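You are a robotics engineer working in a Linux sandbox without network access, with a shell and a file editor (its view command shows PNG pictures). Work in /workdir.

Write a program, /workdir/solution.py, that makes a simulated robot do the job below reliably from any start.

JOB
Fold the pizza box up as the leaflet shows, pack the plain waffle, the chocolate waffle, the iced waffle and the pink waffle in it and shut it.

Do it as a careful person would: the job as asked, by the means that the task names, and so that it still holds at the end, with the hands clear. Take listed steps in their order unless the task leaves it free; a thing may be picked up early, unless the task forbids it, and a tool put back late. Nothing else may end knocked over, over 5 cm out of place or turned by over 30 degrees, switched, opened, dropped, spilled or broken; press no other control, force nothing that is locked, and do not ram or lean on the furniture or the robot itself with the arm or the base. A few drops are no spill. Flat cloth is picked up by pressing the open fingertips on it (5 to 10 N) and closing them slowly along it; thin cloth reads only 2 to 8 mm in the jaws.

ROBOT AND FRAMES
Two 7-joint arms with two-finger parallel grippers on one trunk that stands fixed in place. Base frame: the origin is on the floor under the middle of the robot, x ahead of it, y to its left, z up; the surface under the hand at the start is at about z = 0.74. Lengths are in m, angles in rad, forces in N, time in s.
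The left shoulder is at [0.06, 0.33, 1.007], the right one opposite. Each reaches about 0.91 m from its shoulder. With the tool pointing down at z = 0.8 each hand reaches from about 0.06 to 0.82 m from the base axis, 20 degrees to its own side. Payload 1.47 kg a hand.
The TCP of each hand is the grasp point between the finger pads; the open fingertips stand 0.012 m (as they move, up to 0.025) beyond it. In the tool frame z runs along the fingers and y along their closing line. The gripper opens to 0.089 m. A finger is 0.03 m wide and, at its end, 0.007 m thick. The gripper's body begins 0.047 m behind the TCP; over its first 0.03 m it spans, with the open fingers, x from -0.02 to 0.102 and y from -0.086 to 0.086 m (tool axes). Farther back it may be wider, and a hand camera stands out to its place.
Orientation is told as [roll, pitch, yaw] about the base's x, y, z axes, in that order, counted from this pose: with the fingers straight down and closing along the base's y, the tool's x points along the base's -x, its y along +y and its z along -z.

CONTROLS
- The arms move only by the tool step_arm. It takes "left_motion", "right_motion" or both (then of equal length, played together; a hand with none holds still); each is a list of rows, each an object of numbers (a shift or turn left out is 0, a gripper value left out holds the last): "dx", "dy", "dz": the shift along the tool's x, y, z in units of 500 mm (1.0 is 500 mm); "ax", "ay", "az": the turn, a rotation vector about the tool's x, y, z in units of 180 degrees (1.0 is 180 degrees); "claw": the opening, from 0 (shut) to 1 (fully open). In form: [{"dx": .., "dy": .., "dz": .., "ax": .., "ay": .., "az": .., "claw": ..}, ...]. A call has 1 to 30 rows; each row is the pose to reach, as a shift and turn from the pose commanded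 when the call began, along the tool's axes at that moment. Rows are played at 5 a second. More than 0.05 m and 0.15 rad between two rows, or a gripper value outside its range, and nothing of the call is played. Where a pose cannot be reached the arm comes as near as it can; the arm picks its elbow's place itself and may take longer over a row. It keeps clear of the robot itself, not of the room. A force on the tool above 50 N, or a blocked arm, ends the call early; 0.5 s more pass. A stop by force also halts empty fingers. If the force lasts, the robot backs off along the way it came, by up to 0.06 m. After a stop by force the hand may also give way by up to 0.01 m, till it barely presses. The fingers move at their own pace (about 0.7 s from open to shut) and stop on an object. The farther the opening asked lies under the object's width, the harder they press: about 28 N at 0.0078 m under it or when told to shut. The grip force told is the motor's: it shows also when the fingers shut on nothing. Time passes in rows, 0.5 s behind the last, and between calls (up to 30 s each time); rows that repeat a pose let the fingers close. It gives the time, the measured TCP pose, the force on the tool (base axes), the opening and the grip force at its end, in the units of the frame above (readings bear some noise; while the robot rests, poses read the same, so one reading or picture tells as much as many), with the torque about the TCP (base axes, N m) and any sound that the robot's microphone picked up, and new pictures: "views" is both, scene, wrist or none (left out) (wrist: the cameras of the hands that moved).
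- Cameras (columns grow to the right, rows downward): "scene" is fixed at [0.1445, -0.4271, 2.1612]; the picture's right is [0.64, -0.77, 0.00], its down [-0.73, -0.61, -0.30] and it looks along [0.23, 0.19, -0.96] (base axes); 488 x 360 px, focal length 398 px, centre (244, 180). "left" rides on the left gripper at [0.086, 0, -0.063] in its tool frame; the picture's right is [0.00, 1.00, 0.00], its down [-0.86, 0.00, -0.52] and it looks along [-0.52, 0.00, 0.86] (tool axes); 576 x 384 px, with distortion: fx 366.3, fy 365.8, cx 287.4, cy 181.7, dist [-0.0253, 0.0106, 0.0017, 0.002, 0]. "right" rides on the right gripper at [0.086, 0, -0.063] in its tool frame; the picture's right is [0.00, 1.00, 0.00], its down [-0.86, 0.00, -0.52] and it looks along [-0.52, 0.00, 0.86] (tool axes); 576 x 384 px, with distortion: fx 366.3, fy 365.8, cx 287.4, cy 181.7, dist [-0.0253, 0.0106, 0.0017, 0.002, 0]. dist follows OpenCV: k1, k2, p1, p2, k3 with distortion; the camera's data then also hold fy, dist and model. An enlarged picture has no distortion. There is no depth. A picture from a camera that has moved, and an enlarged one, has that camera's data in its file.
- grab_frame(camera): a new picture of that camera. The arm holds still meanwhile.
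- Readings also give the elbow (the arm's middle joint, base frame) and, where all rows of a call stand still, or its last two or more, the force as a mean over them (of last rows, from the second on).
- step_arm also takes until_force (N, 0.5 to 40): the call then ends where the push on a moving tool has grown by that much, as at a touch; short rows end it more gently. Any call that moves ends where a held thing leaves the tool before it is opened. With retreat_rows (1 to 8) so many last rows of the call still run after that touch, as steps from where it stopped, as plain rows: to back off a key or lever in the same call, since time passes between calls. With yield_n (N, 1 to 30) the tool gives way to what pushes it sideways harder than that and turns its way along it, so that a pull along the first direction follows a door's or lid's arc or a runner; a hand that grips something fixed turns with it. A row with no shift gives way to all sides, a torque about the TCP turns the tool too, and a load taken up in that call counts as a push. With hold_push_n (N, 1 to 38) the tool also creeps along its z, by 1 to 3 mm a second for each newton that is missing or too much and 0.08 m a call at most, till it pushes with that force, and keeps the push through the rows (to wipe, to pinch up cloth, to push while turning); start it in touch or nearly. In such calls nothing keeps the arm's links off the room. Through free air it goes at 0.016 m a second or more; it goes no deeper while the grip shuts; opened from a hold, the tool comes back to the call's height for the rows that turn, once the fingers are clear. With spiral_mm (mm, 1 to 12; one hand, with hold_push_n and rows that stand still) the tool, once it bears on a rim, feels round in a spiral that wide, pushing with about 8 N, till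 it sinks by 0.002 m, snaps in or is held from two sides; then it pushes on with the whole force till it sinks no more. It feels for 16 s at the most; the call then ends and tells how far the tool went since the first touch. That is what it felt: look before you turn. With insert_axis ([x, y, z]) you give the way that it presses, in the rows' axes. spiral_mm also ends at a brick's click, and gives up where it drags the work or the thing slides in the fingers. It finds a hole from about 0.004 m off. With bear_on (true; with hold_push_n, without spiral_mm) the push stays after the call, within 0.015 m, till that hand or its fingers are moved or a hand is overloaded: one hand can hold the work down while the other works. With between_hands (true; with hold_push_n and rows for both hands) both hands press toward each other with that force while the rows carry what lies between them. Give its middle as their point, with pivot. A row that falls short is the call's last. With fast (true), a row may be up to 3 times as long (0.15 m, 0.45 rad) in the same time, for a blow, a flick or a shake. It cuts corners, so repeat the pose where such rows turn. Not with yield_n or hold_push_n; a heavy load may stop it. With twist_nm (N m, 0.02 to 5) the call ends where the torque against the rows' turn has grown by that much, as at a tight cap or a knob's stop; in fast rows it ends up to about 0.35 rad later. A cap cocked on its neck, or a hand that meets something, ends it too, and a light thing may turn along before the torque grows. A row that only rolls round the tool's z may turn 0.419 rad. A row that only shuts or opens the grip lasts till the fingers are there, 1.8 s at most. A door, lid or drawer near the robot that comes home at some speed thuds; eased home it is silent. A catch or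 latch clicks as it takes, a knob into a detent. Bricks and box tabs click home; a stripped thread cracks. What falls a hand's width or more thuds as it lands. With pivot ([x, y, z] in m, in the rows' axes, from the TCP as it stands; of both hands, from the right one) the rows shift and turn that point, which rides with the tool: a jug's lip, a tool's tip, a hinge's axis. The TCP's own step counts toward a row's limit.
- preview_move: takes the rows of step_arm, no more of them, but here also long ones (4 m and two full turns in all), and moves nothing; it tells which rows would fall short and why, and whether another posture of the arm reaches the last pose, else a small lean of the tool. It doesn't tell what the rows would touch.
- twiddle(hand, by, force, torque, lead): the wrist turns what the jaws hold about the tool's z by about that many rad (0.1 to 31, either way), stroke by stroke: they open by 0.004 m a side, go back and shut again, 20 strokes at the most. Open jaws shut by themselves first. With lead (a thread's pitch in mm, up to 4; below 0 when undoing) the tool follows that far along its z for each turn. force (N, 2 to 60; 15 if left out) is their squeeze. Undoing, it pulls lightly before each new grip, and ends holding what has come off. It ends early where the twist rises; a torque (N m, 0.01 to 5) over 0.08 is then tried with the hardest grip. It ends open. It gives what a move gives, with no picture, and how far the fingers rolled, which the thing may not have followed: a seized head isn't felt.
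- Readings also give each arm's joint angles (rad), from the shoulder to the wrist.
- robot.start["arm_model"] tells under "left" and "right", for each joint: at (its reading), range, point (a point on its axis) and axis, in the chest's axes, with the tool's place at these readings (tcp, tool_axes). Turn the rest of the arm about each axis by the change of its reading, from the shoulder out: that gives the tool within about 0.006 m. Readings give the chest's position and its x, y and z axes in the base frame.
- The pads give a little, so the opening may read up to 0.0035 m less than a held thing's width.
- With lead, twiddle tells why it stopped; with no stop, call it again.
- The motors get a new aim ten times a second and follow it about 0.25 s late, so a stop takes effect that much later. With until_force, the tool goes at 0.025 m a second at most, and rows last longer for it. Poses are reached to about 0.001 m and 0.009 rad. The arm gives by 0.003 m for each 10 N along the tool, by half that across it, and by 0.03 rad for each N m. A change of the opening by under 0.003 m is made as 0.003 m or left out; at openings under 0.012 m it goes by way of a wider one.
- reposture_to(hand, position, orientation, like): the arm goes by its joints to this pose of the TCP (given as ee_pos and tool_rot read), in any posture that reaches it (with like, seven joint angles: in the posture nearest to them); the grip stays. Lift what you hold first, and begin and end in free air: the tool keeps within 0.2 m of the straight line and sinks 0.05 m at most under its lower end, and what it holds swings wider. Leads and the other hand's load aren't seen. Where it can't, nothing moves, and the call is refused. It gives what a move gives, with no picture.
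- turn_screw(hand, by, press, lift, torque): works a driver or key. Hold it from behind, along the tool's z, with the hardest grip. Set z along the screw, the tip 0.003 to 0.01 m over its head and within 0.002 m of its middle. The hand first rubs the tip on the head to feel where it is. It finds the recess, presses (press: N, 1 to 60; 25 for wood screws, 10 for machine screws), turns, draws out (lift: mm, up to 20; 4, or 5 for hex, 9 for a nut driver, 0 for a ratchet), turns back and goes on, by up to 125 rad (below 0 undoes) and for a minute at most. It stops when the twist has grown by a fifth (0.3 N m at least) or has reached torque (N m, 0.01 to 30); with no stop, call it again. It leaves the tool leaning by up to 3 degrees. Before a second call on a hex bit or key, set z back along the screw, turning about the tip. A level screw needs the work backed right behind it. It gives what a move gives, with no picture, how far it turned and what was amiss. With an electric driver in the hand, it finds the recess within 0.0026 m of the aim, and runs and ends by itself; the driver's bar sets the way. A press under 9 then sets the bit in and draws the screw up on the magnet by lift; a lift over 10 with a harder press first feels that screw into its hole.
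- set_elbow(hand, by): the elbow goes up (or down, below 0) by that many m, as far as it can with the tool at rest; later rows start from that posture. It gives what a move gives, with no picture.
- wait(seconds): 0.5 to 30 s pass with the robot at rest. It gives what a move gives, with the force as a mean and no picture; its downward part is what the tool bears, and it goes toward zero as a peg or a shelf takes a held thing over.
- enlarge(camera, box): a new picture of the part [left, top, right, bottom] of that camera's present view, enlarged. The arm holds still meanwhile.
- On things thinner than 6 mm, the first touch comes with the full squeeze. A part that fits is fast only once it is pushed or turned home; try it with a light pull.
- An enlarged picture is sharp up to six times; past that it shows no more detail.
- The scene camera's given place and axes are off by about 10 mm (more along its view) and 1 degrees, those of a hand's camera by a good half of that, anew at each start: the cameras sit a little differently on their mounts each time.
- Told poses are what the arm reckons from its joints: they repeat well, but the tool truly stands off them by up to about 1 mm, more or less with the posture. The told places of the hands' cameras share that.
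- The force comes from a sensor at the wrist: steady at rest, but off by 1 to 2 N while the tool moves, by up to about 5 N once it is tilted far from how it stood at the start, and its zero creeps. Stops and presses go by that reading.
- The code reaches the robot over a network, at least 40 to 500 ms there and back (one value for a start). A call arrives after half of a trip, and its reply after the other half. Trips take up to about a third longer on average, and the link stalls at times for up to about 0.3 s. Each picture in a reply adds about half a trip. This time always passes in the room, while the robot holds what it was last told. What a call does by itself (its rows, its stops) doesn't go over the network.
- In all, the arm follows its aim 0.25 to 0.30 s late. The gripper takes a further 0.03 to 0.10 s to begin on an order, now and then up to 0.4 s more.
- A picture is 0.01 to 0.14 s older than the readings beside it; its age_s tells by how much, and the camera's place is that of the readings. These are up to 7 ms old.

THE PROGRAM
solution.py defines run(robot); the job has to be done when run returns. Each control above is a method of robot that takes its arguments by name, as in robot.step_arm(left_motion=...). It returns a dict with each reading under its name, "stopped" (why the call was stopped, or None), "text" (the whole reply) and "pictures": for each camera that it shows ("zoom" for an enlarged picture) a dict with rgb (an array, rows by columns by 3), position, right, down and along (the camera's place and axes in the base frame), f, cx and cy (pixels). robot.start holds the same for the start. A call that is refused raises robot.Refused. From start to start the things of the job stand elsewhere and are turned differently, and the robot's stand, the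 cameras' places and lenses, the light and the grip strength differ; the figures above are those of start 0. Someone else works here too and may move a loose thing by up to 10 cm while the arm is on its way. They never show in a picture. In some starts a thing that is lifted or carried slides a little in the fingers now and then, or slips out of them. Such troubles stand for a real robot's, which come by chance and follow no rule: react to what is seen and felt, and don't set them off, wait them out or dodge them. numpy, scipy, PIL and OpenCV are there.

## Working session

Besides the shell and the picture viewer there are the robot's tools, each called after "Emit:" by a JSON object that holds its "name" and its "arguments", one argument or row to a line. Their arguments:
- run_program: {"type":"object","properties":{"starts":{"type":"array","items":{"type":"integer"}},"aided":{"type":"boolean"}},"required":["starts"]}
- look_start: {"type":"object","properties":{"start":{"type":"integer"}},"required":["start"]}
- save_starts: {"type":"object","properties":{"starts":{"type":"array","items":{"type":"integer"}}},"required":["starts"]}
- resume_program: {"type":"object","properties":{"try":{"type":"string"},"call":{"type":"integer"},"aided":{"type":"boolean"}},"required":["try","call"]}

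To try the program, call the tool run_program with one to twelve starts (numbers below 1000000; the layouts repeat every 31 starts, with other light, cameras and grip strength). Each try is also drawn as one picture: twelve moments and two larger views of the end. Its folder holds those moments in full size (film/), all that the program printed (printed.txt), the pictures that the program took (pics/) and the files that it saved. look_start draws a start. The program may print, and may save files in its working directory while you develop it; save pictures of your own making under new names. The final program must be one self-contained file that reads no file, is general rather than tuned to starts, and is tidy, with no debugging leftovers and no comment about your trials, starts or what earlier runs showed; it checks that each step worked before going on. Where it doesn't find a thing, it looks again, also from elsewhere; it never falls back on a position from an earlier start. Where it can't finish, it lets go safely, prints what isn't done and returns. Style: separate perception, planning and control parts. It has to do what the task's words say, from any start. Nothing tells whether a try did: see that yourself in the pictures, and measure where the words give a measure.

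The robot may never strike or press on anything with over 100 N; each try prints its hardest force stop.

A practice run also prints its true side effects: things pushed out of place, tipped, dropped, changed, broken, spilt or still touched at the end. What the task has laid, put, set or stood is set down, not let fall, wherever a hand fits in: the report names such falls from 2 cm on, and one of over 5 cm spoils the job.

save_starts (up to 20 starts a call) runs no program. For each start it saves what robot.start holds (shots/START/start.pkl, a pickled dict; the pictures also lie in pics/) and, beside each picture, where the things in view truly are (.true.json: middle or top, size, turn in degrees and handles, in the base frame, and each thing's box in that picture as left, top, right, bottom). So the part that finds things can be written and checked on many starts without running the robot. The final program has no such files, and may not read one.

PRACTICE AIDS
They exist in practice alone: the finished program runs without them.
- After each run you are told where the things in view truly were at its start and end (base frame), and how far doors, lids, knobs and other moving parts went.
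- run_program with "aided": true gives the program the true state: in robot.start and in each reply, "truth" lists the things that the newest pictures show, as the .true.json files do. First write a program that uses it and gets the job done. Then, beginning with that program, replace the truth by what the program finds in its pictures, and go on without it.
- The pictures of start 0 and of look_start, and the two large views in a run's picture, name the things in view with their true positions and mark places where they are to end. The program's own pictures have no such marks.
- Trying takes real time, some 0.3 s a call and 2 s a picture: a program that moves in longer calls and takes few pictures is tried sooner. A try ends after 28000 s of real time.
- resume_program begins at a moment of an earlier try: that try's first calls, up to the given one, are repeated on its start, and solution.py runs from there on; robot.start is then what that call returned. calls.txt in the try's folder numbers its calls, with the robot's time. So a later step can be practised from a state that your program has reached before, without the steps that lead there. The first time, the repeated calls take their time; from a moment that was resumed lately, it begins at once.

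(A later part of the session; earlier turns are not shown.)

View /workdir/tmp/ends114.png

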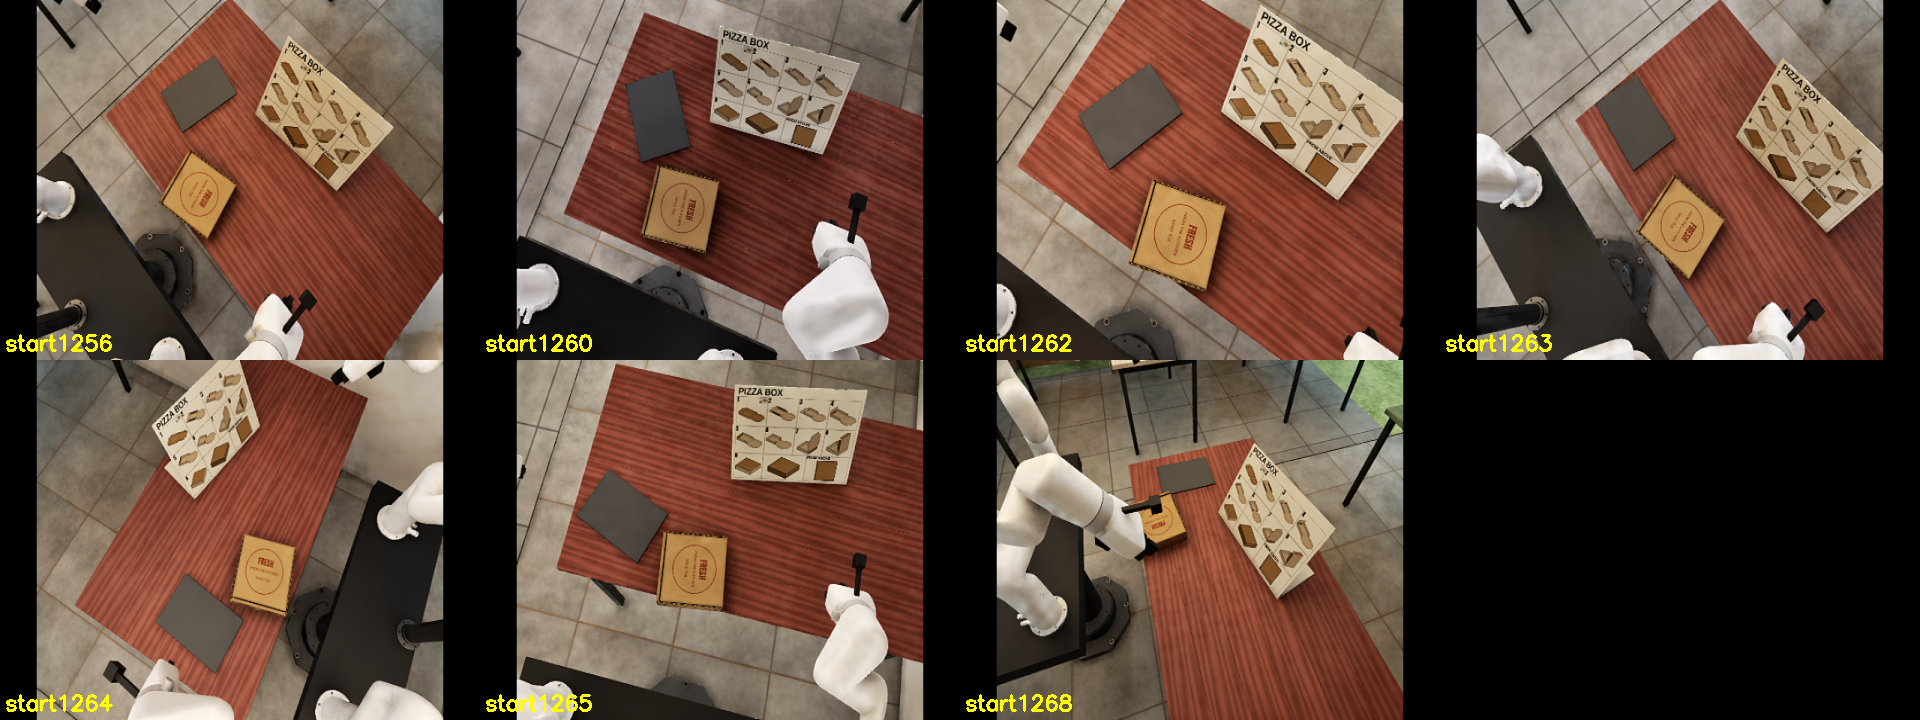

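View /workdir/tmp/open114.png

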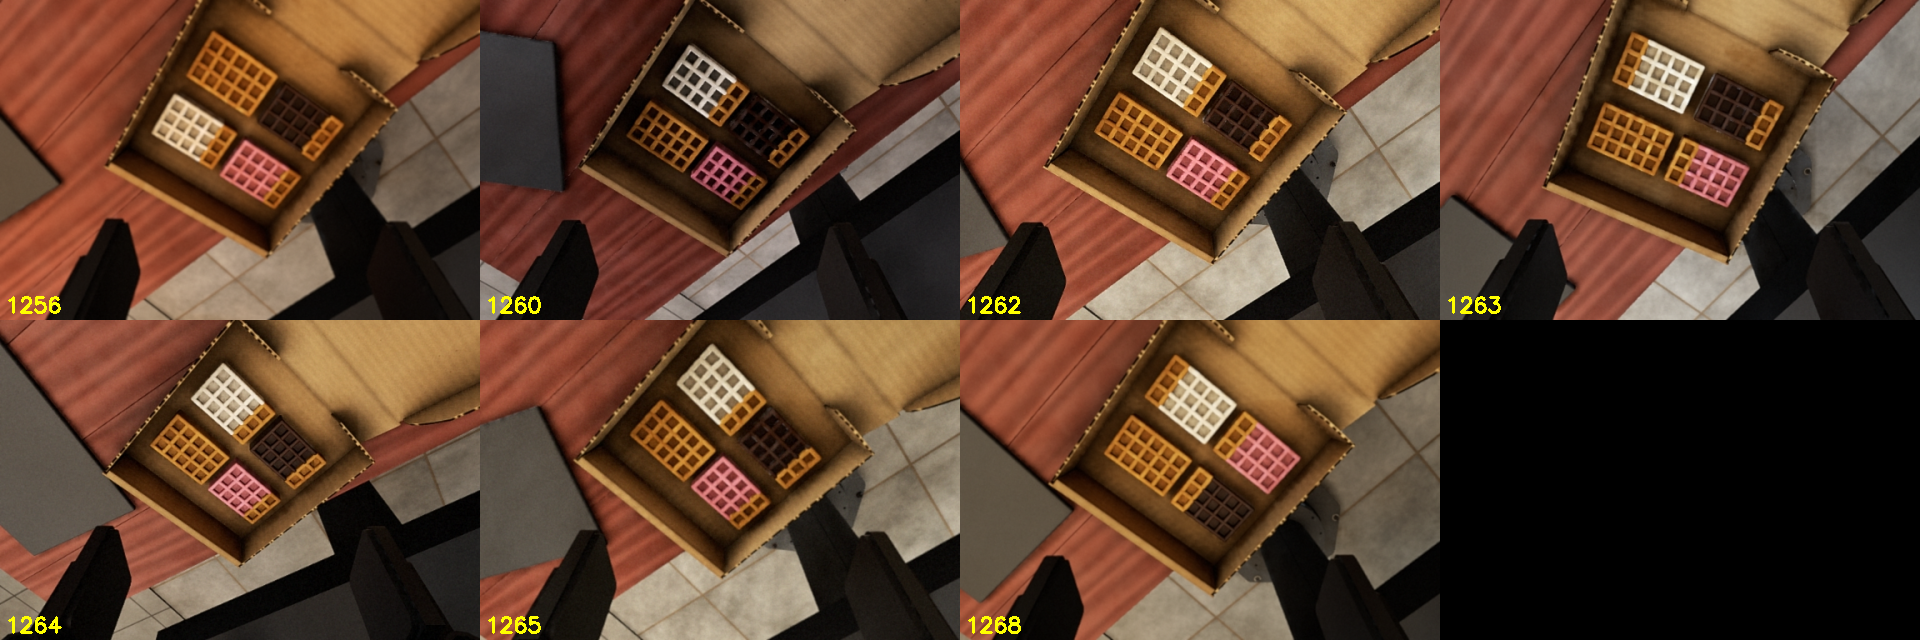

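View /workdir/tmp/shut114.png

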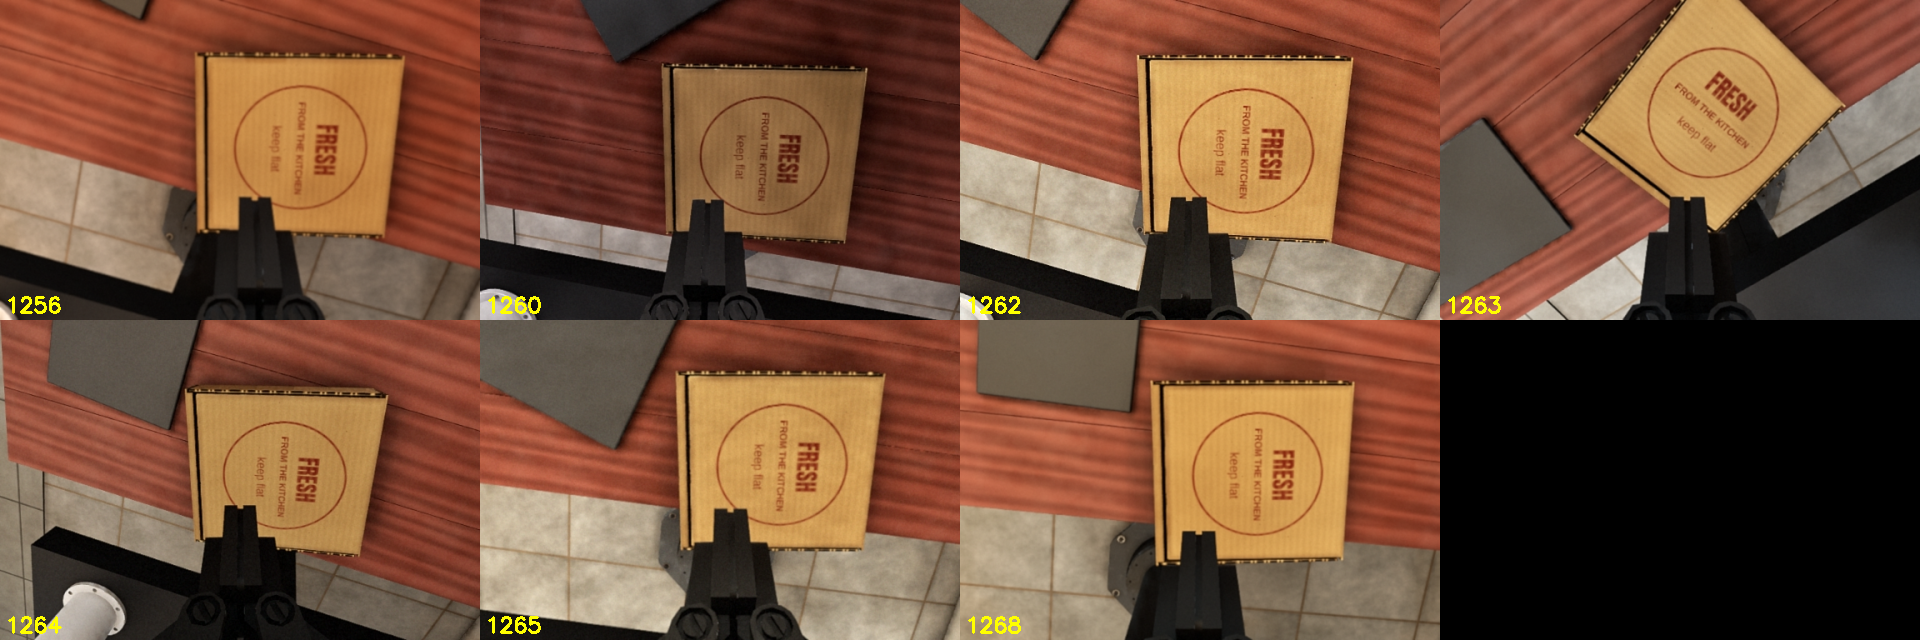

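```bash
cd /workdir && sed -n 420,701p src/d_planning.py
```

```text
    outside = lid_point(LID_REST, 0, LID_LENGTH, 0) - 30 * V
    behind = pusher(vec(0, -HALF_LENGTH - CARD / 2, 35), -50)
    return Step("shut", "right", None, [
        Stroke({"left": [stop(115, 110), stop(115), stop(109)]}, 20),
        right_stroke([pusher(outside + UP * 70, -20), pusher(outside, -30), pusher(outside - UP * 35, -45)], 30),
        right_stroke([pusher(lid_point(wall, lid, radius, 1.5), -45) for wall, lid, radius in (
            (LID_REST - 6, 0, 182), (LID_REST + 5, 3, 180), (50, 4, 180), (65, 6, 180), (80, 8, 180))], 12),
        right_stroke([over(12, 170), over(25, 140), over(35, 110), over(45, 90), over(52, 75), over(58, 70)], 10),
        Stroke({"left": [stop(140), stop(150, 200)]}, 40),
        *tucking_in(17)],
        {"lid": 92, "back wall": 89, "flap": 88}, mending=tucking_in(11))


def grasp(waffle, lean, flip, endwise=False, above=0.0):
    """The jaws round the waffle, or so far above it; the hand leans away from its camera."""
    camera_side, width = (flip * U, WAFFLE_LENGTH) if endwise else (flip * V, WAFFLE_WIDTH)
    slant = np.sin(np.radians(lean))
    way = Way(camera_side * 18 * slant + UP * (waffle.floor + above + 3 + TIP_HALF_WIDTH * slant),
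              leaning(lean, -camera_side, camera_side), vec(0, 0, fingertip(width - 4)), width)
    return waffle.tilt.carry(waffle.frame.carry(way))


def slots(turn):
    """Four places for waffles in the box; the two that are far from the left shoulder come first."""
    return [Frame(0, -2, turn).place(Frame(u, v, 0)) for v in (-44, 44) for u in (36.5, -36.5)]


def packing_step(turn, lean):
    """Stands in for the packing when the box's place is chosen: the left hand has to reach all four slots."""
    ways = [grasp(Waffle(slot, CARD), min(lean, 10) if i > 1 else lean, -1).shifted(-UP * TABLE_Z)
            for i, slot in enumerate(slots(turn))]
    return Step("packing", "left", None, [Stroke({"left": ways}, 30)], {})


# Each stage lists the forms in which it can be done, the best first. Either side may be the first to go up.
FOLDING = [*([side_step(which, lean) for lean in (36, 30)] for which in SIGN),
           *([ear_step(which, "front", lean) for lean in (0, 12)] for which in SIGN),
           [front_step()],
           *([ear_step(which, "back", 0)] for which in SIGN),
           [lid_edge_step(lean) for lean in (26, 35, 45, 52)],
           [back_wall_step(lean) for lean in (48, 40)],
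           *([wing_step(which, lean) for lean in (36, 45, 52)] for which in SIGN),
           [lid_step()]]
ORDERS = [FOLDING, [FOLDING[1], FOLDING[0], *FOLDING[2:]]]
PACKING = [packing_step(turn, lean) for lean in (0, 10, 20) for turn in (0, 90)]
SHUTTING = [shut_step(sideways) for sideways in (0, 10)]
LID_STATES = [{"back wall": wall, "lid": lid, "flap": flap} for wall, lid, flap in (
    (89, 91, 88), (LID_REST, 0, 47), (88, 84, 75), (88, 84, 30), (86, 74, 47), (84, 60, 47), (80, 42, 47), (70, 20, 47),
    (50, 5, 47), (15, 0, 47))]


# Holds for sliding the box. One hand pressed on the flat blank shifts it, and it takes two to turn it;
# once a side stands, the right hand's jaws take that.
SHIFTING_HOLDS = [{"right": Way(vec(0, -10, CARD), leaning(lean, -U, U),
                                vec(-np.sign(lean) * TIP_HALF_WIDTH, 0, fingertip(FULL_GAP)), FULL_GAP, UP * 20)}
                  for lean in (0, 18, -18)]
TURNING_HOLDS = [{"left": pin("left", 0, 60, 14, 26), "right": pin("right", u, v, 14, lean)}
                 for u, v, lean in ((0, -230, 10), (60, -230, 0), (60, -130, 0))]
SIDE_HOLDS = {which + " side": [
    {"right": Way(vec(s * (HALF_WIDTH + 1), -25, 28), leaning(lean, -V, side * V), TIP_MIDDLE)}
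    for lean in (0, 20) for side in (1, -1)] for which, s in SIGN.items()}


class Stands:
    """Many frames at once, in which the box could stand."""

    def __init__(self, frames):
        self.frames = frames
        self.origins = np.array([frame.origin for frame in frames])[:, None]
        self.axes = np.array([frame.axes.T for frame in frames])

    def outer(self, points):
        return np.asarray(points) @ self.axes + self.origins

    def spare_reach(self, hand, ways):
        along = np.array([way.axes[:, 2] for way in ways]) @ self.axes
        return spare_reach(hand, self.outer([way.tcp for way in ways]), along).min(axis=1)


def rim_points(folds):
    """Points along the outlines of all panels."""
    return np.concatenate([np.linspace(start, end, 8) for polygon in faces(folds)[::2]
                           for start, end in zip(polygon, np.roll(polygon, 1, axis=0))])


def lowest_points(points):
    """The lowest point in each small column, leaving out those over the middle of the box."""
    points = points[(np.abs(points[:, 0]) > 90) | (points[:, 1] > 95) | (points[:, 1] < -340)]
    points = points[np.argsort(points[:, 2])]
    return points[np.unique(np.round(points[:, :2] / 15), axis=0, return_index=True)[1]]


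class Arranger:
    """Chooses the form of each step and where the box should stand for it, with as few drags as will do."""
    DRAG_COST = 2.0

    def __init__(self, room, stages):
        self.room, self.stages = room, stages
        results = [forms[0].result for forms in stages]
        self.folds = list(itertools.accumulate(results, lambda folds, result: {**folds, **result}, initial={}))
        near = TABLE_GRID.points()[room.within_table > 0][:, 0].min()
        self.stands = Stands([Frame(*values) for values in itertools.product(
            np.arange(near + 85, near + 330, 16), np.arange(-420, 180, 20), np.arange(-35, 36, 7))])
        self.prospects = self._prospects(self.stands, 0)

    def margins(self, step, folds, stands):
        """By how much the step keeps within reach, clear of the room and on the table, at each stand."""
        ways = {hand: [way for stroke in step.strokes for way in stroke.ways.get(hand, ())] for hand in HANDS}
        ways[OTHER[step.worker]] += [step.grip] if step.grip else []
        every = ways["left"] + ways["right"]
        swept = lowest_points(np.concatenate([rim_points(folds)] + [hand_points(way, 200) for way in every]))
        borne = [ZERO, -95 * V, step.grip.point if step.grip else ZERO]
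        edges = [ZERO] + [way.point for way in every if way.point[2] < 1 and way.force[:2].any()]
        return np.min([stands.spare_reach(hand, ways[hand]) - 10 for hand in HANDS if ways[hand]] + [
            self.room.clearance(stands.outer(swept)).min(axis=1),
            (TABLE_GRID.lookup(self.room.within_table, stands.outer(borne)) - (75, 35, 25)).min(axis=1),
            np.abs(TABLE_GRID.lookup(self.room.within_table, stands.outer(edges)) - 6).min(axis=1) * 4 - 42], axis=0)

    def _costs(self, stage, stands):
        """The cost of each form of the stage at each stand."""
        margins = np.array([self.margins(step, self.folds[stage], stands) for step in self.stages[stage]])
        costs = np.clip(15 - margins, 0, None) / 10 + 2 * np.clip(2 - margins, 0, None)
        costs += 0.3 * np.arange(len(margins))[:, None]
        step = self.stages[stage][0]
        if step.grip:
            outward = stands.outer([step.grip.point])[:, 0] - SHOULDER[OTHER[step.worker]]
            costs += np.clip(np.linalg.norm(outward[:, :2], axis=1) - step.grip_reach, 0, None) / 10
        return costs

    def _prospects(self, stands, first, known=None):
        """For each stage, the least cost of it and all later ones if the box stands so when it begins."""
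        prospects = {len(self.stages): np.zeros(len(stands.frames))}
        for stage in reversed(range(first, len(self.stages))):
            elsewhere = (known or prospects)[stage + 1].min() + self.DRAG_COST
            prospects[stage] = self._costs(stage, stands).min(axis=0) + np.minimum(prospects[stage + 1], elsewhere)
        return prospects

    def staying(self, stage, frame):
        """The cost of all that is left, if the box isn't slid before this stage."""
        return self._prospects(Stands([frame]), stage, self.prospects)[stage][0]

    def outlook(self, frame):
        """The cost of the whole job for a flat blank that lies so."""
        return min(self.staying(0, frame), self.prospects[0].min() + 2 * self.DRAG_COST)

    def form(self, stage, frame):
        """The best form of the stage for a box that stands so."""
        return self.stages[stage][int(np.argmin(self._costs(stage, Stands([frame]))))]

    def hold_for(self, holds, frames):
        """The first of the holds that the hands can keep through these frames, if any."""
        def keeps(hand, way):
            return (path.spare_reach(hand, [way]).min() > 8
                    and all(abs(lean_and_roll(hand, frames[i].carry(way))[1]) < 125 for i in (0, -1))
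                    and self.room.clearance(path.outer(hand_points(way.but(gap=max(way.gap, 36)), 200))).min() > -8)

        path = Stands(frames)
        return next((hold for hold in holds if all(keeps(hand, way) for hand, way in hold.items())), None)

    def drag(self, stage, frame, folds, leave):
        """A hold and the frames through which to slide the box to a better stand, or None if it stands well enough.

        A near miss of a stand counts as that stand. With `leave`, the box is to go some way off in any case.
        """
        apart = np.array([frame.apart(goal) for goal in self.stands.frames])
        staying = min([self.staying(stage, frame), *self.prospects[stage][(apart < (3, 1)).all(axis=1)]]) + 12 * leave
        side_holds = [hold for side, holds in SIDE_HOLDS.items() if folds.get(side) for hold in holds]
        shifts = (apart[:, 1] <= 3.6) & (not side_holds)
        costs = self.prospects[stage] + apart @ (0.003, 0.01) + self.DRAG_COST * (1 if side_holds else 2 - 0.3 * shifts)
        costs[apart @ (1, 2) < (60 if leave else 12)] = np.inf
        if not side_holds and not self.hold_for(TURNING_HOLDS, [frame]):
            costs[~shifts] = np.inf
        outline = lowest_points(rim_points(folds))
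        for i in np.argsort(costs)[:600]:
            if costs[i] >= staying:
                break
            goal = replace(self.stands.frames[i], turn=frame.turn) if shifts[i] else self.stands.frames[i]
            frames = [frame.toward(goal, share) for share in np.linspace(0, 1, 9)]
            clearances = self.room.clearance(Stands(frames).outer(outline)).min(axis=1)
            if clearances.min() >= min(clearances[0], clearances[-1], 0) - 3:
                hold = self.hold_for(side_holds or (SHIFTING_HOLDS if shifts[i] else TURNING_HOLDS), frames)
                if hold:
                    return hold, frames
        return None


@dataclass(frozen=True)
class Carry:
    """How to take a waffle (see grasp), and where to set it down."""
    lean: float
    flip: int
    endwise: bool
    goal: Waffle


class Packer:
    """Chooses how the left hand takes each waffle and where it puts it."""
    APPROACH, RELEASE = 14.0, 6.0

    def __init__(self, room, box, waffles):
        self.room, self.box, self.waffles = room, box, waffles

    def headroom(self, points, name):
        """How far the points keep from the box's walls, its lid and the other waffles."""
        blocks = [(self.box.place(Frame(u, v, 0)), half) for u, v, half in (
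            (101.5, 0, (2, 107, 50)), (-101.5, 0, (2, 107, 50)), (0, 103, (102, 5, 51)), (0, -104, (102, 2, 50)),
            (0, -250, (102, 110, 150)))]
        blocks += [(waffle.frame, (WAFFLE_WIDTH / 2, WAFFLE_LENGTH / 2, waffle.floor + WAFFLE_HEIGHT))
                   for other, waffle in self.waffles.items() if other != name]
        return min((np.abs(frame.inner(points)) - half).max(axis=1).min() for frame, half in blocks)

    def strain(self, name, waffle, lean, flip, endwise, spread):
        """The cost of that grasp at that place, with the jaws `spread` wider; infinite where it can't be done."""
        way = grasp(waffle, lean, flip, endwise)
        reach = min(spare_reach("left", way.tcp + UP * height, way.axes[:, 2]) for height in (0, 80))
        slant, roll = map(np.linalg.norm, lean_and_roll("left", way))
        if reach < 4 or roll > 125 or slant > 48:
            return np.inf
        points = hand_points(way.but(gap=min(way.gap + spread, FULL_GAP)), 13)
        points = points[points[:, 2] < TABLE_Z + 260]
        from_stand = TABLE_GRID.lookup(self.room.from_stand, points) + 0.45 * (points[:, 2] - TABLE_Z)
        room = min(self.headroom(points, name), from_stand.min() - 10)
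        if room <= -2.5:
            return np.inf
        return slant / 30 + max(0, roll - 90) / 30 + max(0, 15 - reach) / 10 + max(0, 2 - room) ** 2

    def takes(self, name, leans, endwise):
        """The ways in which that waffle can be taken: (cost, lean, flip)."""
        options = [(self.strain(name, self.waffles[name], lean, flip, endwise, self.APPROACH), lean, flip)
                   for lean in leans for flip in (1, -1)]
        return sorted(option for option in options if option[0] < np.inf)

    def free_slots(self, names, turn):
        """As many slots as there are names, the farthest from all other waffles."""
        others = [waffle.frame for name, waffle in self.waffles.items() if name not in names]
        frames = [self.box.place(slot) for slot in slots(turn)]
        frames.sort(key=lambda frame: -min([frame.apart(other)[0] for other in others], default=0))
        return frames[:len(names)]

    def plan(self, names, turn):
        """The cost of packing these waffles and the carry for the first, with the free slots shared out best.

        There is no carry if that waffle can't go straight to its slot.
        """
        def best_carry(takes, goal, put):
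            direct = [(cost + put[lean], Carry(lean, flip, False, goal)) for cost, lean, flip in takes]
            return min(direct + [(min(20 + min(put.values()), 100), None)], key=lambda option: option[0])

        def total(order):
            return sum(row[i][0] for row, i in zip(table, order))

        goals, leans = [Waffle(frame, CARD) for frame in self.free_slots(names, turn)], (0, 10, 20, 30)
        puts = [{lean: self.strain(names[0], goal, lean, -1, False, self.RELEASE) for lean in leans} for goal in goals]
        table = []
        for name in names:
            takes = self.takes(name, leans, False)
            table.append([best_carry(takes, goal, put) for goal, put in zip(goals, puts)])
        order = min(itertools.permutations(range(len(goals))), key=total)
        return total(order), table[0][order[0]][1]

    def relay(self, name):
        """A carry to a free spot on the table, where the waffle can be taken in any way; None if it can't be got at."""
        takes = sorted((cost + 2 * endwise, lean, flip, endwise) for endwise in (False, True)
                       for cost, lean, flip in self.takes(name, (0, 10, 20, 30, 38, 45), endwise))
        if not takes:
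            return None
        _, lean, flip, endwise = takes[0]
        room, start = self.room, self.waffles[name].frame.origin
        free = np.minimum.reduce([room.within_table, room.from_board, room.from_stand]) > 65
        spots = TABLE_GRID.points()[::6, ::6][free[::6, ::6]]
        for spot in sorted(spots, key=lambda spot: np.linalg.norm(spot - start)):
            outward = spot - SHOULDER["left"]
            if (not 300 < np.linalg.norm(outward[:2]) < 660 or self.headroom(spot[None], name) < 90
                    or np.abs(self.box.inner(spot)).max() < 110):
                continue
            goal = Waffle(Frame(*spot[:2], angle_of(outward) + (180 if endwise else 90)), 0.0)
            if (self.strain(name, goal, lean, -1, endwise, self.APPROACH) < np.inf
                    and min(self.strain(name, goal, 0, flip, False, self.APPROACH) for flip in (1, -1)) < 1):
                return Carry(lean, flip, endwise, goal)
        raise Trouble(f"there is no free spot for the {name} waffle")
```

```bash
cd /workdir && cat src/f_job.py
```

```text
# ============================================================================= job

class Job:
    """Folds, packs and shuts the box, looking before and after every step."""
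    ATTEMPTS = 6
    BRACE = 0.65
    HOVER = 70.0
    CARRY = 70.0
    SHUT, AJAR = 6.0, 35.0

    def __init__(self, robot):
        self.arms = Arms(robot)
        self.cameras = {camera: Calibration() for camera in (*HANDS, "scene")}
        self.start_views = [View(camera, picture, self.cameras[camera])
                            for camera, picture in robot.start["pictures"].items()]
        self.folds, self.waffles, self.packed = {}, {}, set()
        self.regrips = Counter()
        self.box = self.room = self.arranger = None
        self.stages_done, self.holding = 0, False

    # ---- looking

    def view(self, camera):
        return View(camera, self.arms.picture(camera), self.cameras[camera])

    def travel(self, **goals):
        """Takes the named hands to their goals, over the top of the box."""
        self.arms.travel(goals, max(polygon[:, 2].max() for polygon in faces(self.folds)) + 60)
        for hand in goals:
            self.arms.unwind(hand)

    def scan(self, shift):
        """Views of the whole table, taken from `shift` farther to the left."""
        def looking(eye_y, target):
            return viewing(vec(480, eye_y + shift, TABLE_Z + 520), vec(*target, TABLE_Z), U)

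        views = [self.view("scene")]
        for left, right in (((420, 150), (420, -420)), ((720, 150), (720, -330)), ((600, 330), (560, -680))):
            with suppress(Shortfall):
                self.travel(left=looking(200, left), right=looking(-380, right))
            views += [self.view(hand) for hand in HANDS]
        views.append(self.view("scene"))
        self.travel(**{hand: resting(hand) for hand in HANDS})
        return views

    def circle(self, middle):
        """Views of that point from each hand, at several heights and turns of the wrist."""
        views = []
        for hand in HANDS:
            bearing = angle_of(middle - SHOULDER[hand])
            for roll, height in ((-70, 400), (0, 280), (70, 400)):
                with suppress(Shortfall):
                    self.travel(**{hand: watching(hand, middle, vec(*heading(bearing + roll), 0), height)})
                views.append(self.view(hand))
            self.travel(**{hand: resting(hand)})
        return views + [self.view("scene")]

    def survey(self):
        """Finds the blank, calibrates the cameras on it, maps the table and chooses the order of the two sides."""
        for hand in ("right", "left"):
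            self.arms.jump(hand, resting(hand))
        for shift, least_agreement in ((0, 0.6), (-60, 0.5), (60, 0.4)):
            for calibration in self.cameras.values():
                calibration.mount = np.zeros(6)
            wide = self.scan(shift)
            close = self.circle(search_box(wide, {}, 0).outer(-30 * V))
            views = ([] if shift else self.start_views) + wide + close
            sighting = fit_box(views, search_box(close, {}, 0), {}, (), tuple(self.cameras), (16, 10, 5, 3, 2))
            if sighting.agreement > least_agreement:
                break
        else:
            raise Trouble("the blank wasn't found")
        self.box, self.room = sighting.frame, Room(views, sighting)
        arrangers = [Arranger(self.room, [*order, PACKING, SHUTTING]) for order in ORDERS]
        self.arranger = min(arrangers, key=lambda arranger: arranger.outlook(self.box))

    def locate(self, views):
        """Fits the box anew, and searches the table for it if it isn't where it was."""
        sighting = fit_box(views, self.box, self.folds, tuple(self.folds))
        if sighting.agreement < 0.35:
            found = search_box(views + [self.view("scene")], self.folds, self.box.turn)
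            elsewhere = fit_box(views, found, self.folds, tuple(self.folds))
            sighting = elsewhere if elsewhere.agreement > max(sighting.agreement, 0.15) + 0.03 else sighting
        if sighting.agreement < 0.08:
            raise Trouble("the box isn't to be seen")
        moved = self.box.apart(sighting.frame)[0]
        self.set_box(sighting.frame)
        return moved

    def set_box(self, frame):
        """Notes the box's new place; what lies in it has gone along."""
        self.waffles.update({name: Waffle(frame.place(waffle.frame.within(self.box)), CARD)
                             for name, waffle in self.waffles.items() if waffle.floor == CARD})
        self.box = frame

    def overlooking(self, hand, v):
        """The hand's camera over the box, on its own side of `v`."""
        return watching(hand, self.box.outer(vec(-10, v + SIDE[hand] * 60, 0)), self.box.axes @ U,
                        aside=self.box.axes @ V * SIDE[hand] * 80, rolls=(0, 50, 75) if hand == "left" else (0,))

    def overlook(self, hand, v):
        """A view from over the box, or from as near to there as the arm gets."""
        with suppress(Shortfall):
            self.travel(**{hand: self.overlooking(hand, v)})
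        return self.view(hand)

    # ---- placing and folding the box

    def release(self, *hands):
        """Eases the hands off the card and lifts them."""
        self.arms.move({hand: [self.arms.way[hand].lifted(1), self.arms.way[hand].lifted(7)] for hand in hands}, 5)
        self.arms.move({hand: [self.arms.way[hand].lifted(self.HOVER)] for hand in hands}, 30)

    def slide(self, hold, frames):
        """Slides the box through the frames, with the hands that the hold names."""
        def opened(way):
            return way if way.force.any() else way.but(gap=36.0)

        def dragging(ways):
            friction = -0.3 * ways[0].force[2] * unit(ways[-1].point - ways[0].point + UP * 5) * (1, 1, 0)
            return [way.but(force=way.force + friction) for way in ways[1:]] + ways[-1:]

        paths = {hand: [frame.carry(way) for frame in frames] for hand, way in hold.items()}
        self.travel(**{hand: opened(paths[hand][0]).lifted(self.HOVER) if hand in paths else resting(hand)
                       for hand in HANDS})
        for hand, ways in paths.items():
            self.arms.press(hand, opened(ways[0]))
        self.arms.move({hand: ways[:1] for hand, ways in paths.items()}, rest=2)
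        self.arms.move({hand: dragging(ways) for hand, ways in paths.items()}, 12)
        self.set_box(frames[-1])
        self.arms.move({hand: [opened(ways[-1])] for hand, ways in paths.items()}, rest=1)
        self.release(*paths)
        if "left" in paths:
            self.travel(left=resting("left"))
        self.locate([self.overlook("right", 0)])

    def arrange(self, stage, leave=False):
        """Brings the box to where the coming steps have room; with `leave`, to another such place."""
        for _ in range(self.ATTEMPTS):
            drag = self.arranger.drag(stage, self.box, self.folds, leave)
            if not drag:
                return
            hold, frames = drag
            self.slide(hold, frames)
            if leave and self.box.apart(frames[-1])[0] < 6:
                return
            leave = False

    def pin_down(self, step):
        """Brings the worker's camera over the box and has the other hand press the box on the table."""
        worker, holder = step.worker, OTHER[step.worker]
        hover = self.box.carry(step.grip).lifted(self.HOVER)
        try:
            self.travel(**{worker: self.overlooking(worker, step.grip.point[1]), holder: hover})
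            view = self.view(worker)
        except Shortfall:
            self.travel(**{worker: resting(worker), holder: hover})
            view = self.overlook(worker, step.grip.point[1])
        if self.locate([view]) > 12:
            raise Trouble("the box has been moved")
        grip = self.arms.press(holder, self.box.carry(step.grip))
        self.locate([self.view(worker)])
        return grip

    def play(self, step, grip=None):
        """Plays a step's strokes; a hand that holds the box braces against the other's push."""
        started, correction = set(), ZERO
        for stroke in step.strokes:
            ways = {hand: [self.box.carry(way).shifted(correction) for way in own] for hand, own in stroke.ways.items()}
            for hand in set(ways) - started:
                self.travel(**{hand: ways[hand][0]})
                started.add(hand)
            pushes = [way.force * (1, 1, 0) for own in ways.values() for way in own]
            if grip:
                ways[OTHER[step.worker]] = [grip.but(force=stroke.pinning * grip.force - self.BRACE * push)
                                            for push in pushes]
            idle = self.arms.force("left")
            self.arms.move(ways, stroke.step, push=3, rest=int(np.any(pushes)))
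            if stroke.feels_edge:
                correction = self.arms.overshoot(step.worker, ways[step.worker][-1])
            if stroke.bears_edge and np.linalg.norm(self.arms.force(step.worker)[:2]) < 4:
                raise Trouble("the finger has slipped off the edge")
            if stroke.feels_card and self.arms.measured(step.worker).gap < CARD / 3:
                raise Trouble("the flap isn't in the jaws")
            if stroke.runs_free and (self.arms.force("left") - idle)[2] > 4:
                raise Trouble("the flap has caught on the front wall")

    def took(self, step):
        """Tells whether the creases now stand as the step should leave them."""
        name, wanted = next(iter(step.result.items()))
        done = {**self.folds, **step.result}
        self.folds, before = done, self.folds
        if step.seen_from is None:
            return True
        views = [self.overlook(step.worker, step.seen_from)]
        snagged = self.locate(views) > 8 and step.snags
        guesses = sorted(range(-45 if "ear" in name else 0, 136, 5), key=lambda angle: abs(angle - wanted))
        angle = likeliest(views, [Sighting(self.box, {**done, name: guess}) for guess in guesses]).folds[name]
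        if snagged or self.arms.clicks < step.clicks or angle < (0.75 if step.snags else 0.6) * wanted:
            self.folds = before
            return False
        return True

    def fold(self, stage):
        """Does one stage of the leaflet; if it doesn't take, tries again, also with the box standing elsewhere."""
        plain_form, self.arms.clicks = self.arranger.stages[stage][0], 0
        for attempt in range(self.ATTEMPTS):
            try:
                if attempt and plain_form.settles and self.took(plain_form):
                    return
                self.arrange(stage, leave=attempt in (2, 4))
                step = self.arranger.form(stage, self.box)
                grip = self.pin_down(step)
                self.folds = {**dict.fromkeys(step.result, 0), **self.folds}
                self.play(step, grip)
                self.release(OTHER[step.worker])
                if self.took(step):
                    return
            except Trouble as trouble:
                self.recover(trouble)
        raise Trouble(f"the {plain_form.name} won't fold")

    def let_go(self):
        """Takes the load off both hands, sets down what they hold, opens them and lifts them clear."""
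        with suppress(Trouble):
            if self.holding:
                way = self.arms.way["left"]
                self.arms.move({"left": [way.lifted(TABLE_Z + 3 - way.point[2])]}, 4, until_force=2.5)
        self.holding = False
        for hand in HANDS:
            way = self.arms.way[hand]
            opened = way.lifted(0 if way.gap else 12).but(gap=min(max(way.gap + 10, 30), FULL_GAP))
            if way.point[2] < TABLE_Z + 250:
                with suppress(Trouble):
                    self.arms.move({hand: [way.lifted(0), opened.but(gap=way.gap), opened, opened, opened,
                                           opened.lifted(self.HOVER)]}, 15)
            elif CARD / 3 < self.arms.measured(hand).gap - way.gap:
                with suppress(Trouble):
                    self.arms.move({hand: [way.lifted(0).but(gap=FULL_GAP)]}, rest=5)
        for hand in HANDS:
            try:
                self.travel(**{hand: resting(hand)})
            except Trouble:
                with suppress(Trouble, self.arms.robot.Refused):
                    self.arms.jump(hand, resting(hand))

    def recover(self, trouble):
        """Clears the hands after a trouble and finds the box again."""
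        print(f"trying again: {trouble}")
        self.let_go()
        self.locate([self.overlook("right", -30)])

    # ---- packing and shutting

    def watch(self, point, aside=0.0):
        """A view of the point from the left hand, which stands off from over it by `aside` to the left."""
        outward = unit((point - SHOULDER["left"]) * (1, 1, 0))
        way = watching("left", point - outward * 30, outward, 330, aside * np.cross(UP, outward), FULL_GAP)
        with suppress(Shortfall):
            self.travel(left=way)
        return self.view("left")

    def find(self, names):
        """Looks for the waffles where the first was last seen, then over the board, the box and the table around.

        The result is where the first one is, or else what is most like it.
        """
        board, box = self.room.board.origin, self.box.origin
        missing, matches = list(names), []
        last = [self.waffles[name].frame.origin for name in names[:1] if name in self.waffles]
        for point in last + [board, box, (board + box) / 2, board + V * 150, board + U * 120, box + V * 200]:
            view = self.watch(point)
            seen = {name: find_waffle(view, name, point, 220, self.box) for name in missing}
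            self.waffles.update({name: waffle for name, waffle in seen.items() if waffle})
            missing = [name for name in missing if not seen[name]]
            if not missing:
                break
            if names[0] in missing:
                others = [waffle.frame for name, waffle in self.waffles.items() if name not in missing]
                matches.append(match_waffle(view, names[0], point, 220, self.box, 2 * WAFFLE_HEIGHT, others))
        return max(matches, key=lambda match: match[0])[1] if names[0] in missing else self.waffles[names[0]].frame

    def study(self, names):
        """Finds the waffles anew, and looks at the first from all round, since it may lean on something."""
        views = [self.view("right")]
        self.travel(right=resting("right"))
        name, near = names[0], self.find(names).origin
        views += [self.watch(near, aside) for aside in (-150, -50, 50, 150)]
        waffle = find_leaning(views, name, near)
        if not waffle or waffle.tilt.angle < 9 and waffle.floor < WAFFLE_HEIGHT - 3:
            waffle = next(filter(None, (find_waffle(view, name, near, 40, self.box) for view in views[1:])), waffle)
        if not waffle:
            raise Trouble(f"the {name} waffle isn't to be seen")
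        self.waffles[name] = waffle

    def lies_as_thought(self, name, lean, flip, endwise):
        """Hovers over the waffle, notes exactly where it lies and tells whether it was thought to lie there."""
        waffle = self.waffles[name]
        self.travel(left=grasp(waffle, lean, flip, endwise, self.HOVER).but(gap=FULL_GAP))
        view = self.view("left").levelled(waffle.tilt)
        seen = find_waffle(view, name, waffle.frame.origin, 30, self.box, waffle.floor)
        turn = seen and wrap(seen.frame.turn - waffle.frame.turn, 180)
        as_thought = seen and seen.frame.apart(waffle.frame)[0] < 11 and abs(turn) < 12
        if not seen or not as_thought and waffle.floor != CARD:
            raise Trouble(f"the {name} waffle isn't where it was")
        self.waffles[name] = replace(waffle, frame=replace(seen.frame, turn=waffle.frame.turn + turn), view=seen.view)
        return as_thought

    def take(self, name, carry):
        """Grips the waffle softly and lifts it; gives the way in which it was gripped."""
        waffle = self.waffles[name]
        grip, upward = grasp(waffle, carry.lean, carry.flip, carry.endwise), waffle.tilt.turn @ UP
        opened = grip.but(gap=min(grip.gap + Packer.APPROACH, FULL_GAP))
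        self.arms.move({"left": [opened.shifted(24 * upward)]}, 20)
        if self.arms.move({"left": [opened]}, 2, until_force=3):
            rise = (self.arms.way["left"].tcp - grip.tcp) @ upward
            if rise > BOARD_HEIGHT:
                raise Trouble(f"a finger met something beside the {name} waffle")
            grip = grip.but(tip=grip.tip - grip.axes.T @ upward * (rise + 1.5))
        for squeeze in (5, 8.2):
            held = grip.but(gap=grip.gap - squeeze)
            self.arms.move({"left": [held]}, rest=2)
            if self.arms.squeeze("left") > 1.5:
                break
        if self.regrips[name] < 2 and abs(drift(waffle, self.view("left"))) > 7:
            self.regrips[name] += 1
            raise Trouble(f"the {name} waffle isn't held by its middle")
        self.holding = True
        lifted = held.lifted(self.CARRY - min(waffle.floor, BOARD_HEIGHT))
        self.arms.move({"left": [held.shifted(10 * upward), lifted]}, 12)
        self.check_held(name)
        return held

    def check_held(self, name):
        if self.arms.squeeze("left") < 0.5:
            self.holding = False
            raise Trouble(f"the {name} waffle isn't in the fingers")

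    def bring(self, name, carry, held):
        """Carries the waffle over its goal, which follows the box; gives that goal and the way that sets it down."""
        goal = carry.goal
        slot = goal.frame.within(self.box)
        for _ in range(self.ATTEMPTS):
            way = grasp(goal, carry.lean, -1, carry.endwise).but(tip=held.tip, gap=held.gap)
            self.arms.travel({"left": way.lifted(self.CARRY - goal.floor)}, 0)
            self.check_held(name)
            if self.locate([self.view("right")]) < 6 or goal.floor != CARD:
                return goal, way
            goal = Waffle(self.box.place(slot), CARD)
        raise Trouble("the box doesn't stand still")

    def set_down(self, name, way, width):
        """Lowers the waffle till it is borne and lets it go; tells whether it came down all the way."""
        touched = self.arms.move({"left": [way.lifted(-1)]}, 3, until_force=2.5)
        self.check_held(name)
        if touched and self.arms.way["left"].tcp[2] > way.tcp[2] + WAFFLE_HEIGHT - 2:
            self.arms.move({"left": [way.lifted(self.CARRY)]}, 10)
            return False
        opened = self.arms.way["left"].but(gap=min(width + Packer.RELEASE, FULL_GAP))
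        self.arms.move({"left": [opened]}, rest=2)
        self.holding = False
        self.arms.move({"left": [opened.lifted(25), opened.lifted(self.HOVER)]}, 10)
        return True

    def carry_over(self, name, carry):
        """Takes the waffle to the carry's goal, or back to where it was if something is in the way there."""
        width = WAFFLE_LENGTH if carry.endwise else WAFFLE_WIDTH
        held = self.take(name, carry)
        goal, way = self.bring(name, carry, held)
        if not self.set_down(name, way, width):
            self.arms.travel({"left": held.lifted(self.CARRY)}, 0)
            self.set_down(name, held, width)
            raise Trouble(f"the {name} waffle met something on its way down")
        self.waffles[name] = goal

    def pack_next(self, waiting, turn):
        """Packs the first of the waiting waffles, or brings it to where it can be taken better."""
        name = waiting[0]
        self.arrange(len(FOLDING))
        self.locate([self.overlook("right", -110)])
        packer = Packer(self.room, self.box, self.waffles)
        carry = packer.plan([name for name in waiting if name in self.waffles], turn)[1] or packer.relay(name)
        if not carry:
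            if self.waffles[name].floor != CARD:
                raise Trouble(f"the hand can't get at the {name} waffle")
            self.packed.add(name)
        elif self.lies_as_thought(name, carry.lean, carry.flip, carry.endwise):
            self.carry_over(name, carry)
            if self.lies_as_thought(name, carry.lean, -1, carry.endwise) and carry.goal.floor == CARD:
                self.packed.add(name)

    def pack_rest(self, turn, unsure):
        """Packs the waffles that are left, in their order; if `unsure` where they lie, it studies that first."""
        for _ in range(self.ATTEMPTS * len(WAFFLES)):
            waiting = [name for name in WAFFLES if name not in self.packed]
            if not waiting:
                return
            try:
                if unsure or waiting[0] not in self.waffles:
                    self.study(waiting)
                unsure = False
                self.pack_next(waiting, turn)
            except Trouble as trouble:
                self.recover(trouble)
                unsure = True
        raise Trouble("not all the waffles are packed")

    def recount(self):
        """Looks over the box once more; a waffle that isn't seen lying in it is no longer counted as packed."""
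        self.travel(right=resting("right"))
        missing = set(WAFFLES)
        for aside in (0, -80, 80):
            if missing:
                view = self.watch(self.box.origin, aside)
                seen = {name: find_waffle(view, name, self.box.origin, 60, self.box) for name in missing}
                missing -= {name for name, waffle in seen.items() if waffle and waffle.floor == CARD}
        self.packed -= missing

    def pack(self):
        """Finds the waffles, chooses which way they are to lie in the box, and packs them."""
        self.arrange(len(FOLDING))
        self.locate([self.overlook("right", -110)])
        self.find(WAFFLES)
        packer = Packer(self.room, self.box, self.waffles)
        turn = min((0, 90), key=lambda turn: packer.plan(list(self.waffles), turn)[0] if self.waffles else 0)
        self.pack_rest(turn, unsure=False)
        self.recount()
        self.pack_rest(turn, unsure=True)

    def lid_opening(self):
        """How far the lid stands open, as seen from both hands."""
        with suppress(Shortfall):
            self.travel(left=self.overlooking("left", 0), right=self.overlooking("right", -110))
        views = [self.view(hand) for hand in HANDS]
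        sightings = []
        for shifts in ((0,), (-18, 18)):
            sightings += [fit_box(views, self.box.place(Frame(0, shift, 0)), {**self.folds, **state}, tuple(state))
                          for shift in shifts for state in LID_STATES]
            seen = likeliest(views, sightings)
            if seen.agreement > 0.4:
                break
        self.set_box(seen.frame)
        self.folds = seen.folds
        return 180 - seen.folds["back wall"] - seen.folds["lid"]

    def shut(self):
        """Shuts the lid, and tucks it in again for as long as it is seen to stand open."""
        stage = len(FOLDING) + 1
        self.arrange(stage)
        for _ in range(self.ATTEMPTS):
            try:
                opening = self.lid_opening()
                if opening < self.SHUT and self.folds["flap"] > 50:
                    return
                step = self.arranger.form(stage, self.box)
                if opening < self.AJAR:
                    step = replace(step, strokes=step.mending)
                self.travel(left=self.box.carry(step.strokes[0].ways["left"][0]))
                if self.locate([self.view("right")]) > 12:
                    raise Trouble("the box has been moved")
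                self.play(step)
            except Trouble as trouble:
                print(f"trying again: {trouble}")
                self.let_go()
        raise Trouble("the lid won't shut")

    def undone(self):
        """What is left of the job, in words."""
        stages = (self.arranger.stages if self.arranger else FOLDING)[self.stages_done:len(FOLDING)]
        return ([f"the {forms[0].name} isn't folded" for forms in stages]
                + [f"the {name} waffle isn't packed" for name in WAFFLES if name not in self.packed]
                + ["the box isn't shut"])


def run(robot):
    """Does the job, or lets go and tells what is left of it."""
    job = Job(robot)
    try:
        job.survey()
        for stage in range(len(FOLDING)):
            job.fold(stage)
            job.stages_done += 1
        job.pack()
        job.shut()
        print("done: the box is folded, packed and shut")
    except (Trouble, robot.Refused) as trouble:
        print(f"giving up, since {trouble}. Not done: {'; '.join(job.undone())}.")
    finally:
        job.let_go()
```

```bash
cd /workdir && ls runs/114_start1268 runs/114_start1268/pics | head -30; ls runs/114_start1268/pics | tail -8; cat tmp/inside.py; grep -n "class Room" -A60 src/c_perception.py
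```

```text
runs/114_start1268:
calls.txt
film
film.png
pics
printed.txt
solution.py

runs/114_start1268/pics:
000_left.json
000_left.png
000_right.json
000_right.png
000_scene.json
000_scene.png
004_scene.json
004_scene.png
006_left.json
006_left.png
007_right.json
007_right.png
010_left.json
010_left.png
011_right.json
011_right.png
013_left.json
013_left.png
014_right.json
014_right.png
015_scene.json
414_right.json
414_right.png
416_right.json
416_right.png
434_left.json
434_left.png
435_right.json
435_right.png
import sys,glob,os,cv2,numpy as np
def tile(p,t):
    im=cv2.resize(cv2.imread(p),(480,320),interpolation=cv2.INTER_AREA); cv2.putText(im,t,(5,312),0,0.7,(0,255,255),2); return im
A,B=[],[]
for r in sorted(glob.glob(f'/workdir/runs/{sys.argv[1]}_*')):
    P=sorted(glob.glob(r+'/pics/*.png'),key=lambda p:int(os.path.basename(p).split('_')[0]))
    cams=''.join(os.path.basename(p).split('_')[1][0] for p in P)
    # the looks at the lid are left+right pairs; the recount is the left picture before the first of them
    tail=len(P)
    k=len(cams)-7
    print(r.split('_')[-1],cams[-16:],len(P))
    n=r.split('start')[-1]
    A.append(tile(P[k+1],n)); B.append(tile(P[-2],n))
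for name,ims in (('a',A),('b',B)):
    while len(ims)%4: ims.append(ims[0]*0)
    cv2.imwrite(f'/workdir/tmp/{name}.png',np.vstack([np.hstack(ims[i:i+4]) for i in range(0,len(ims),4)]))
447:class Room:
448-    """The table and what else stands on it, as signed distances on TABLE_GRID."""
449-
450-    def __init__(self, views, box):
451-        grid = TABLE_GRID
452-        ahead = grid.points()[..., 0]
453-        wood, top = np.zeros((2, *ahead.shape), bool)
454-        for view in views:
455-            shown = (view.sample(view.wood, view.project(grid.points())) > 0.5) & ~view.tints(grid, 0)["board"]
456-            shown = ndimage.binary_opening(shown, iterations=2)
457-            may_be_table_front = (view.told_place[0] < ahead) & (ahead < 470)
458-            wood, top = wood | shown, top | shown & ~may_be_table_front
459-        blank = grid.mask([box.frame.outer(polygon) for polygon in faces(box.folds)])
460-        blank = ndimage.binary_dilation(blank, iterations=2)
461-        parts, _ = ndimage.label(wood | blank)
462-        wood &= parts == grid.lookup(parts, box.frame.origin)
463-        cells = grid.points()[wood & top][:, :2].astype(np.float32)
464-        table = grid.mask([cv2.convexHull(cells)[:, 0]]) > 0
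465-        self.right_end = float(cells[:, 1].min())
466-        self.within_table = -self._distance(table)
467-        self.board = self.search_board(views, grid)
468-        self.from_board = self._distance(grid.mask([self.board.outer(rectangle(BOARD_WIDTH, BOARD_LENGTH))]) > 0)
469-        patches, _ = ndimage.label(ndimage.binary_opening(
470-            table & ~wood & ~blank & (self.from_board > 22) & (ahead > cells[:, 0].min() + 150), iterations=4))
471-        tall = (patches > 0) & (np.bincount(patches.ravel())[patches] > (120 / grid.cell) ** 2)
472-        self.from_stand = self._distance(np.maximum.accumulate(tall, axis=0))
473-
474-    @staticmethod
475-    def search_board(views, grid):
476-        """The waffles' board: a dark grey rectangle with wood around it."""
477-        tints = [view.tints(grid, BOARD_HEIGHT) for view in views]
478-        grey, wood = (np.clip(sum(tint[name].astype(int) - tint[other] for tint in tints), 0, 1)
479-                      for name, other in (("board", "wood"), ("wood", "board")))
480-
481-        def pattern(grid, frame):
482-            outlines = (rectangle(BOARD_WIDTH + more, BOARD_LENGTH + more) for more in (-40, 0, 40))
483-            inner, whole, around = (grid.mask([frame.outer(outline)]).astype(float) for outline in outlines)
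484-            return [2 * whole - inner - around, around - 2 * whole]
485-
486-        return best_match(grid, [grey, wood], pattern, 192, range(0, 180, 4))[0]
487-
488-    def clearance(self, points):
489-        """How far each point stays from the board with its waffles, the leaning stand and the table's right end."""
490-        height = points[..., 2] - TABLE_Z
491-        return np.minimum.reduce([np.maximum(TABLE_GRID.lookup(self.from_board, points), height - 30) - 8,
492-                                  TABLE_GRID.lookup(self.from_stand, points) + 0.45 * height - 15,
493-                                  points[..., 1] - self.right_end - 15])
494-
495-    @staticmethod
496-    def _distance(mask):
497-        """The distance of each cell from the mask, negative within it."""
498-        if not mask.any():
499-            return np.full(mask.shape, 1000.0)
500-        return (ndimage.distance_transform_edt(~mask) - ndimage.distance_transform_edt(mask)) * TABLE_GRID.cell
501-
502-
```

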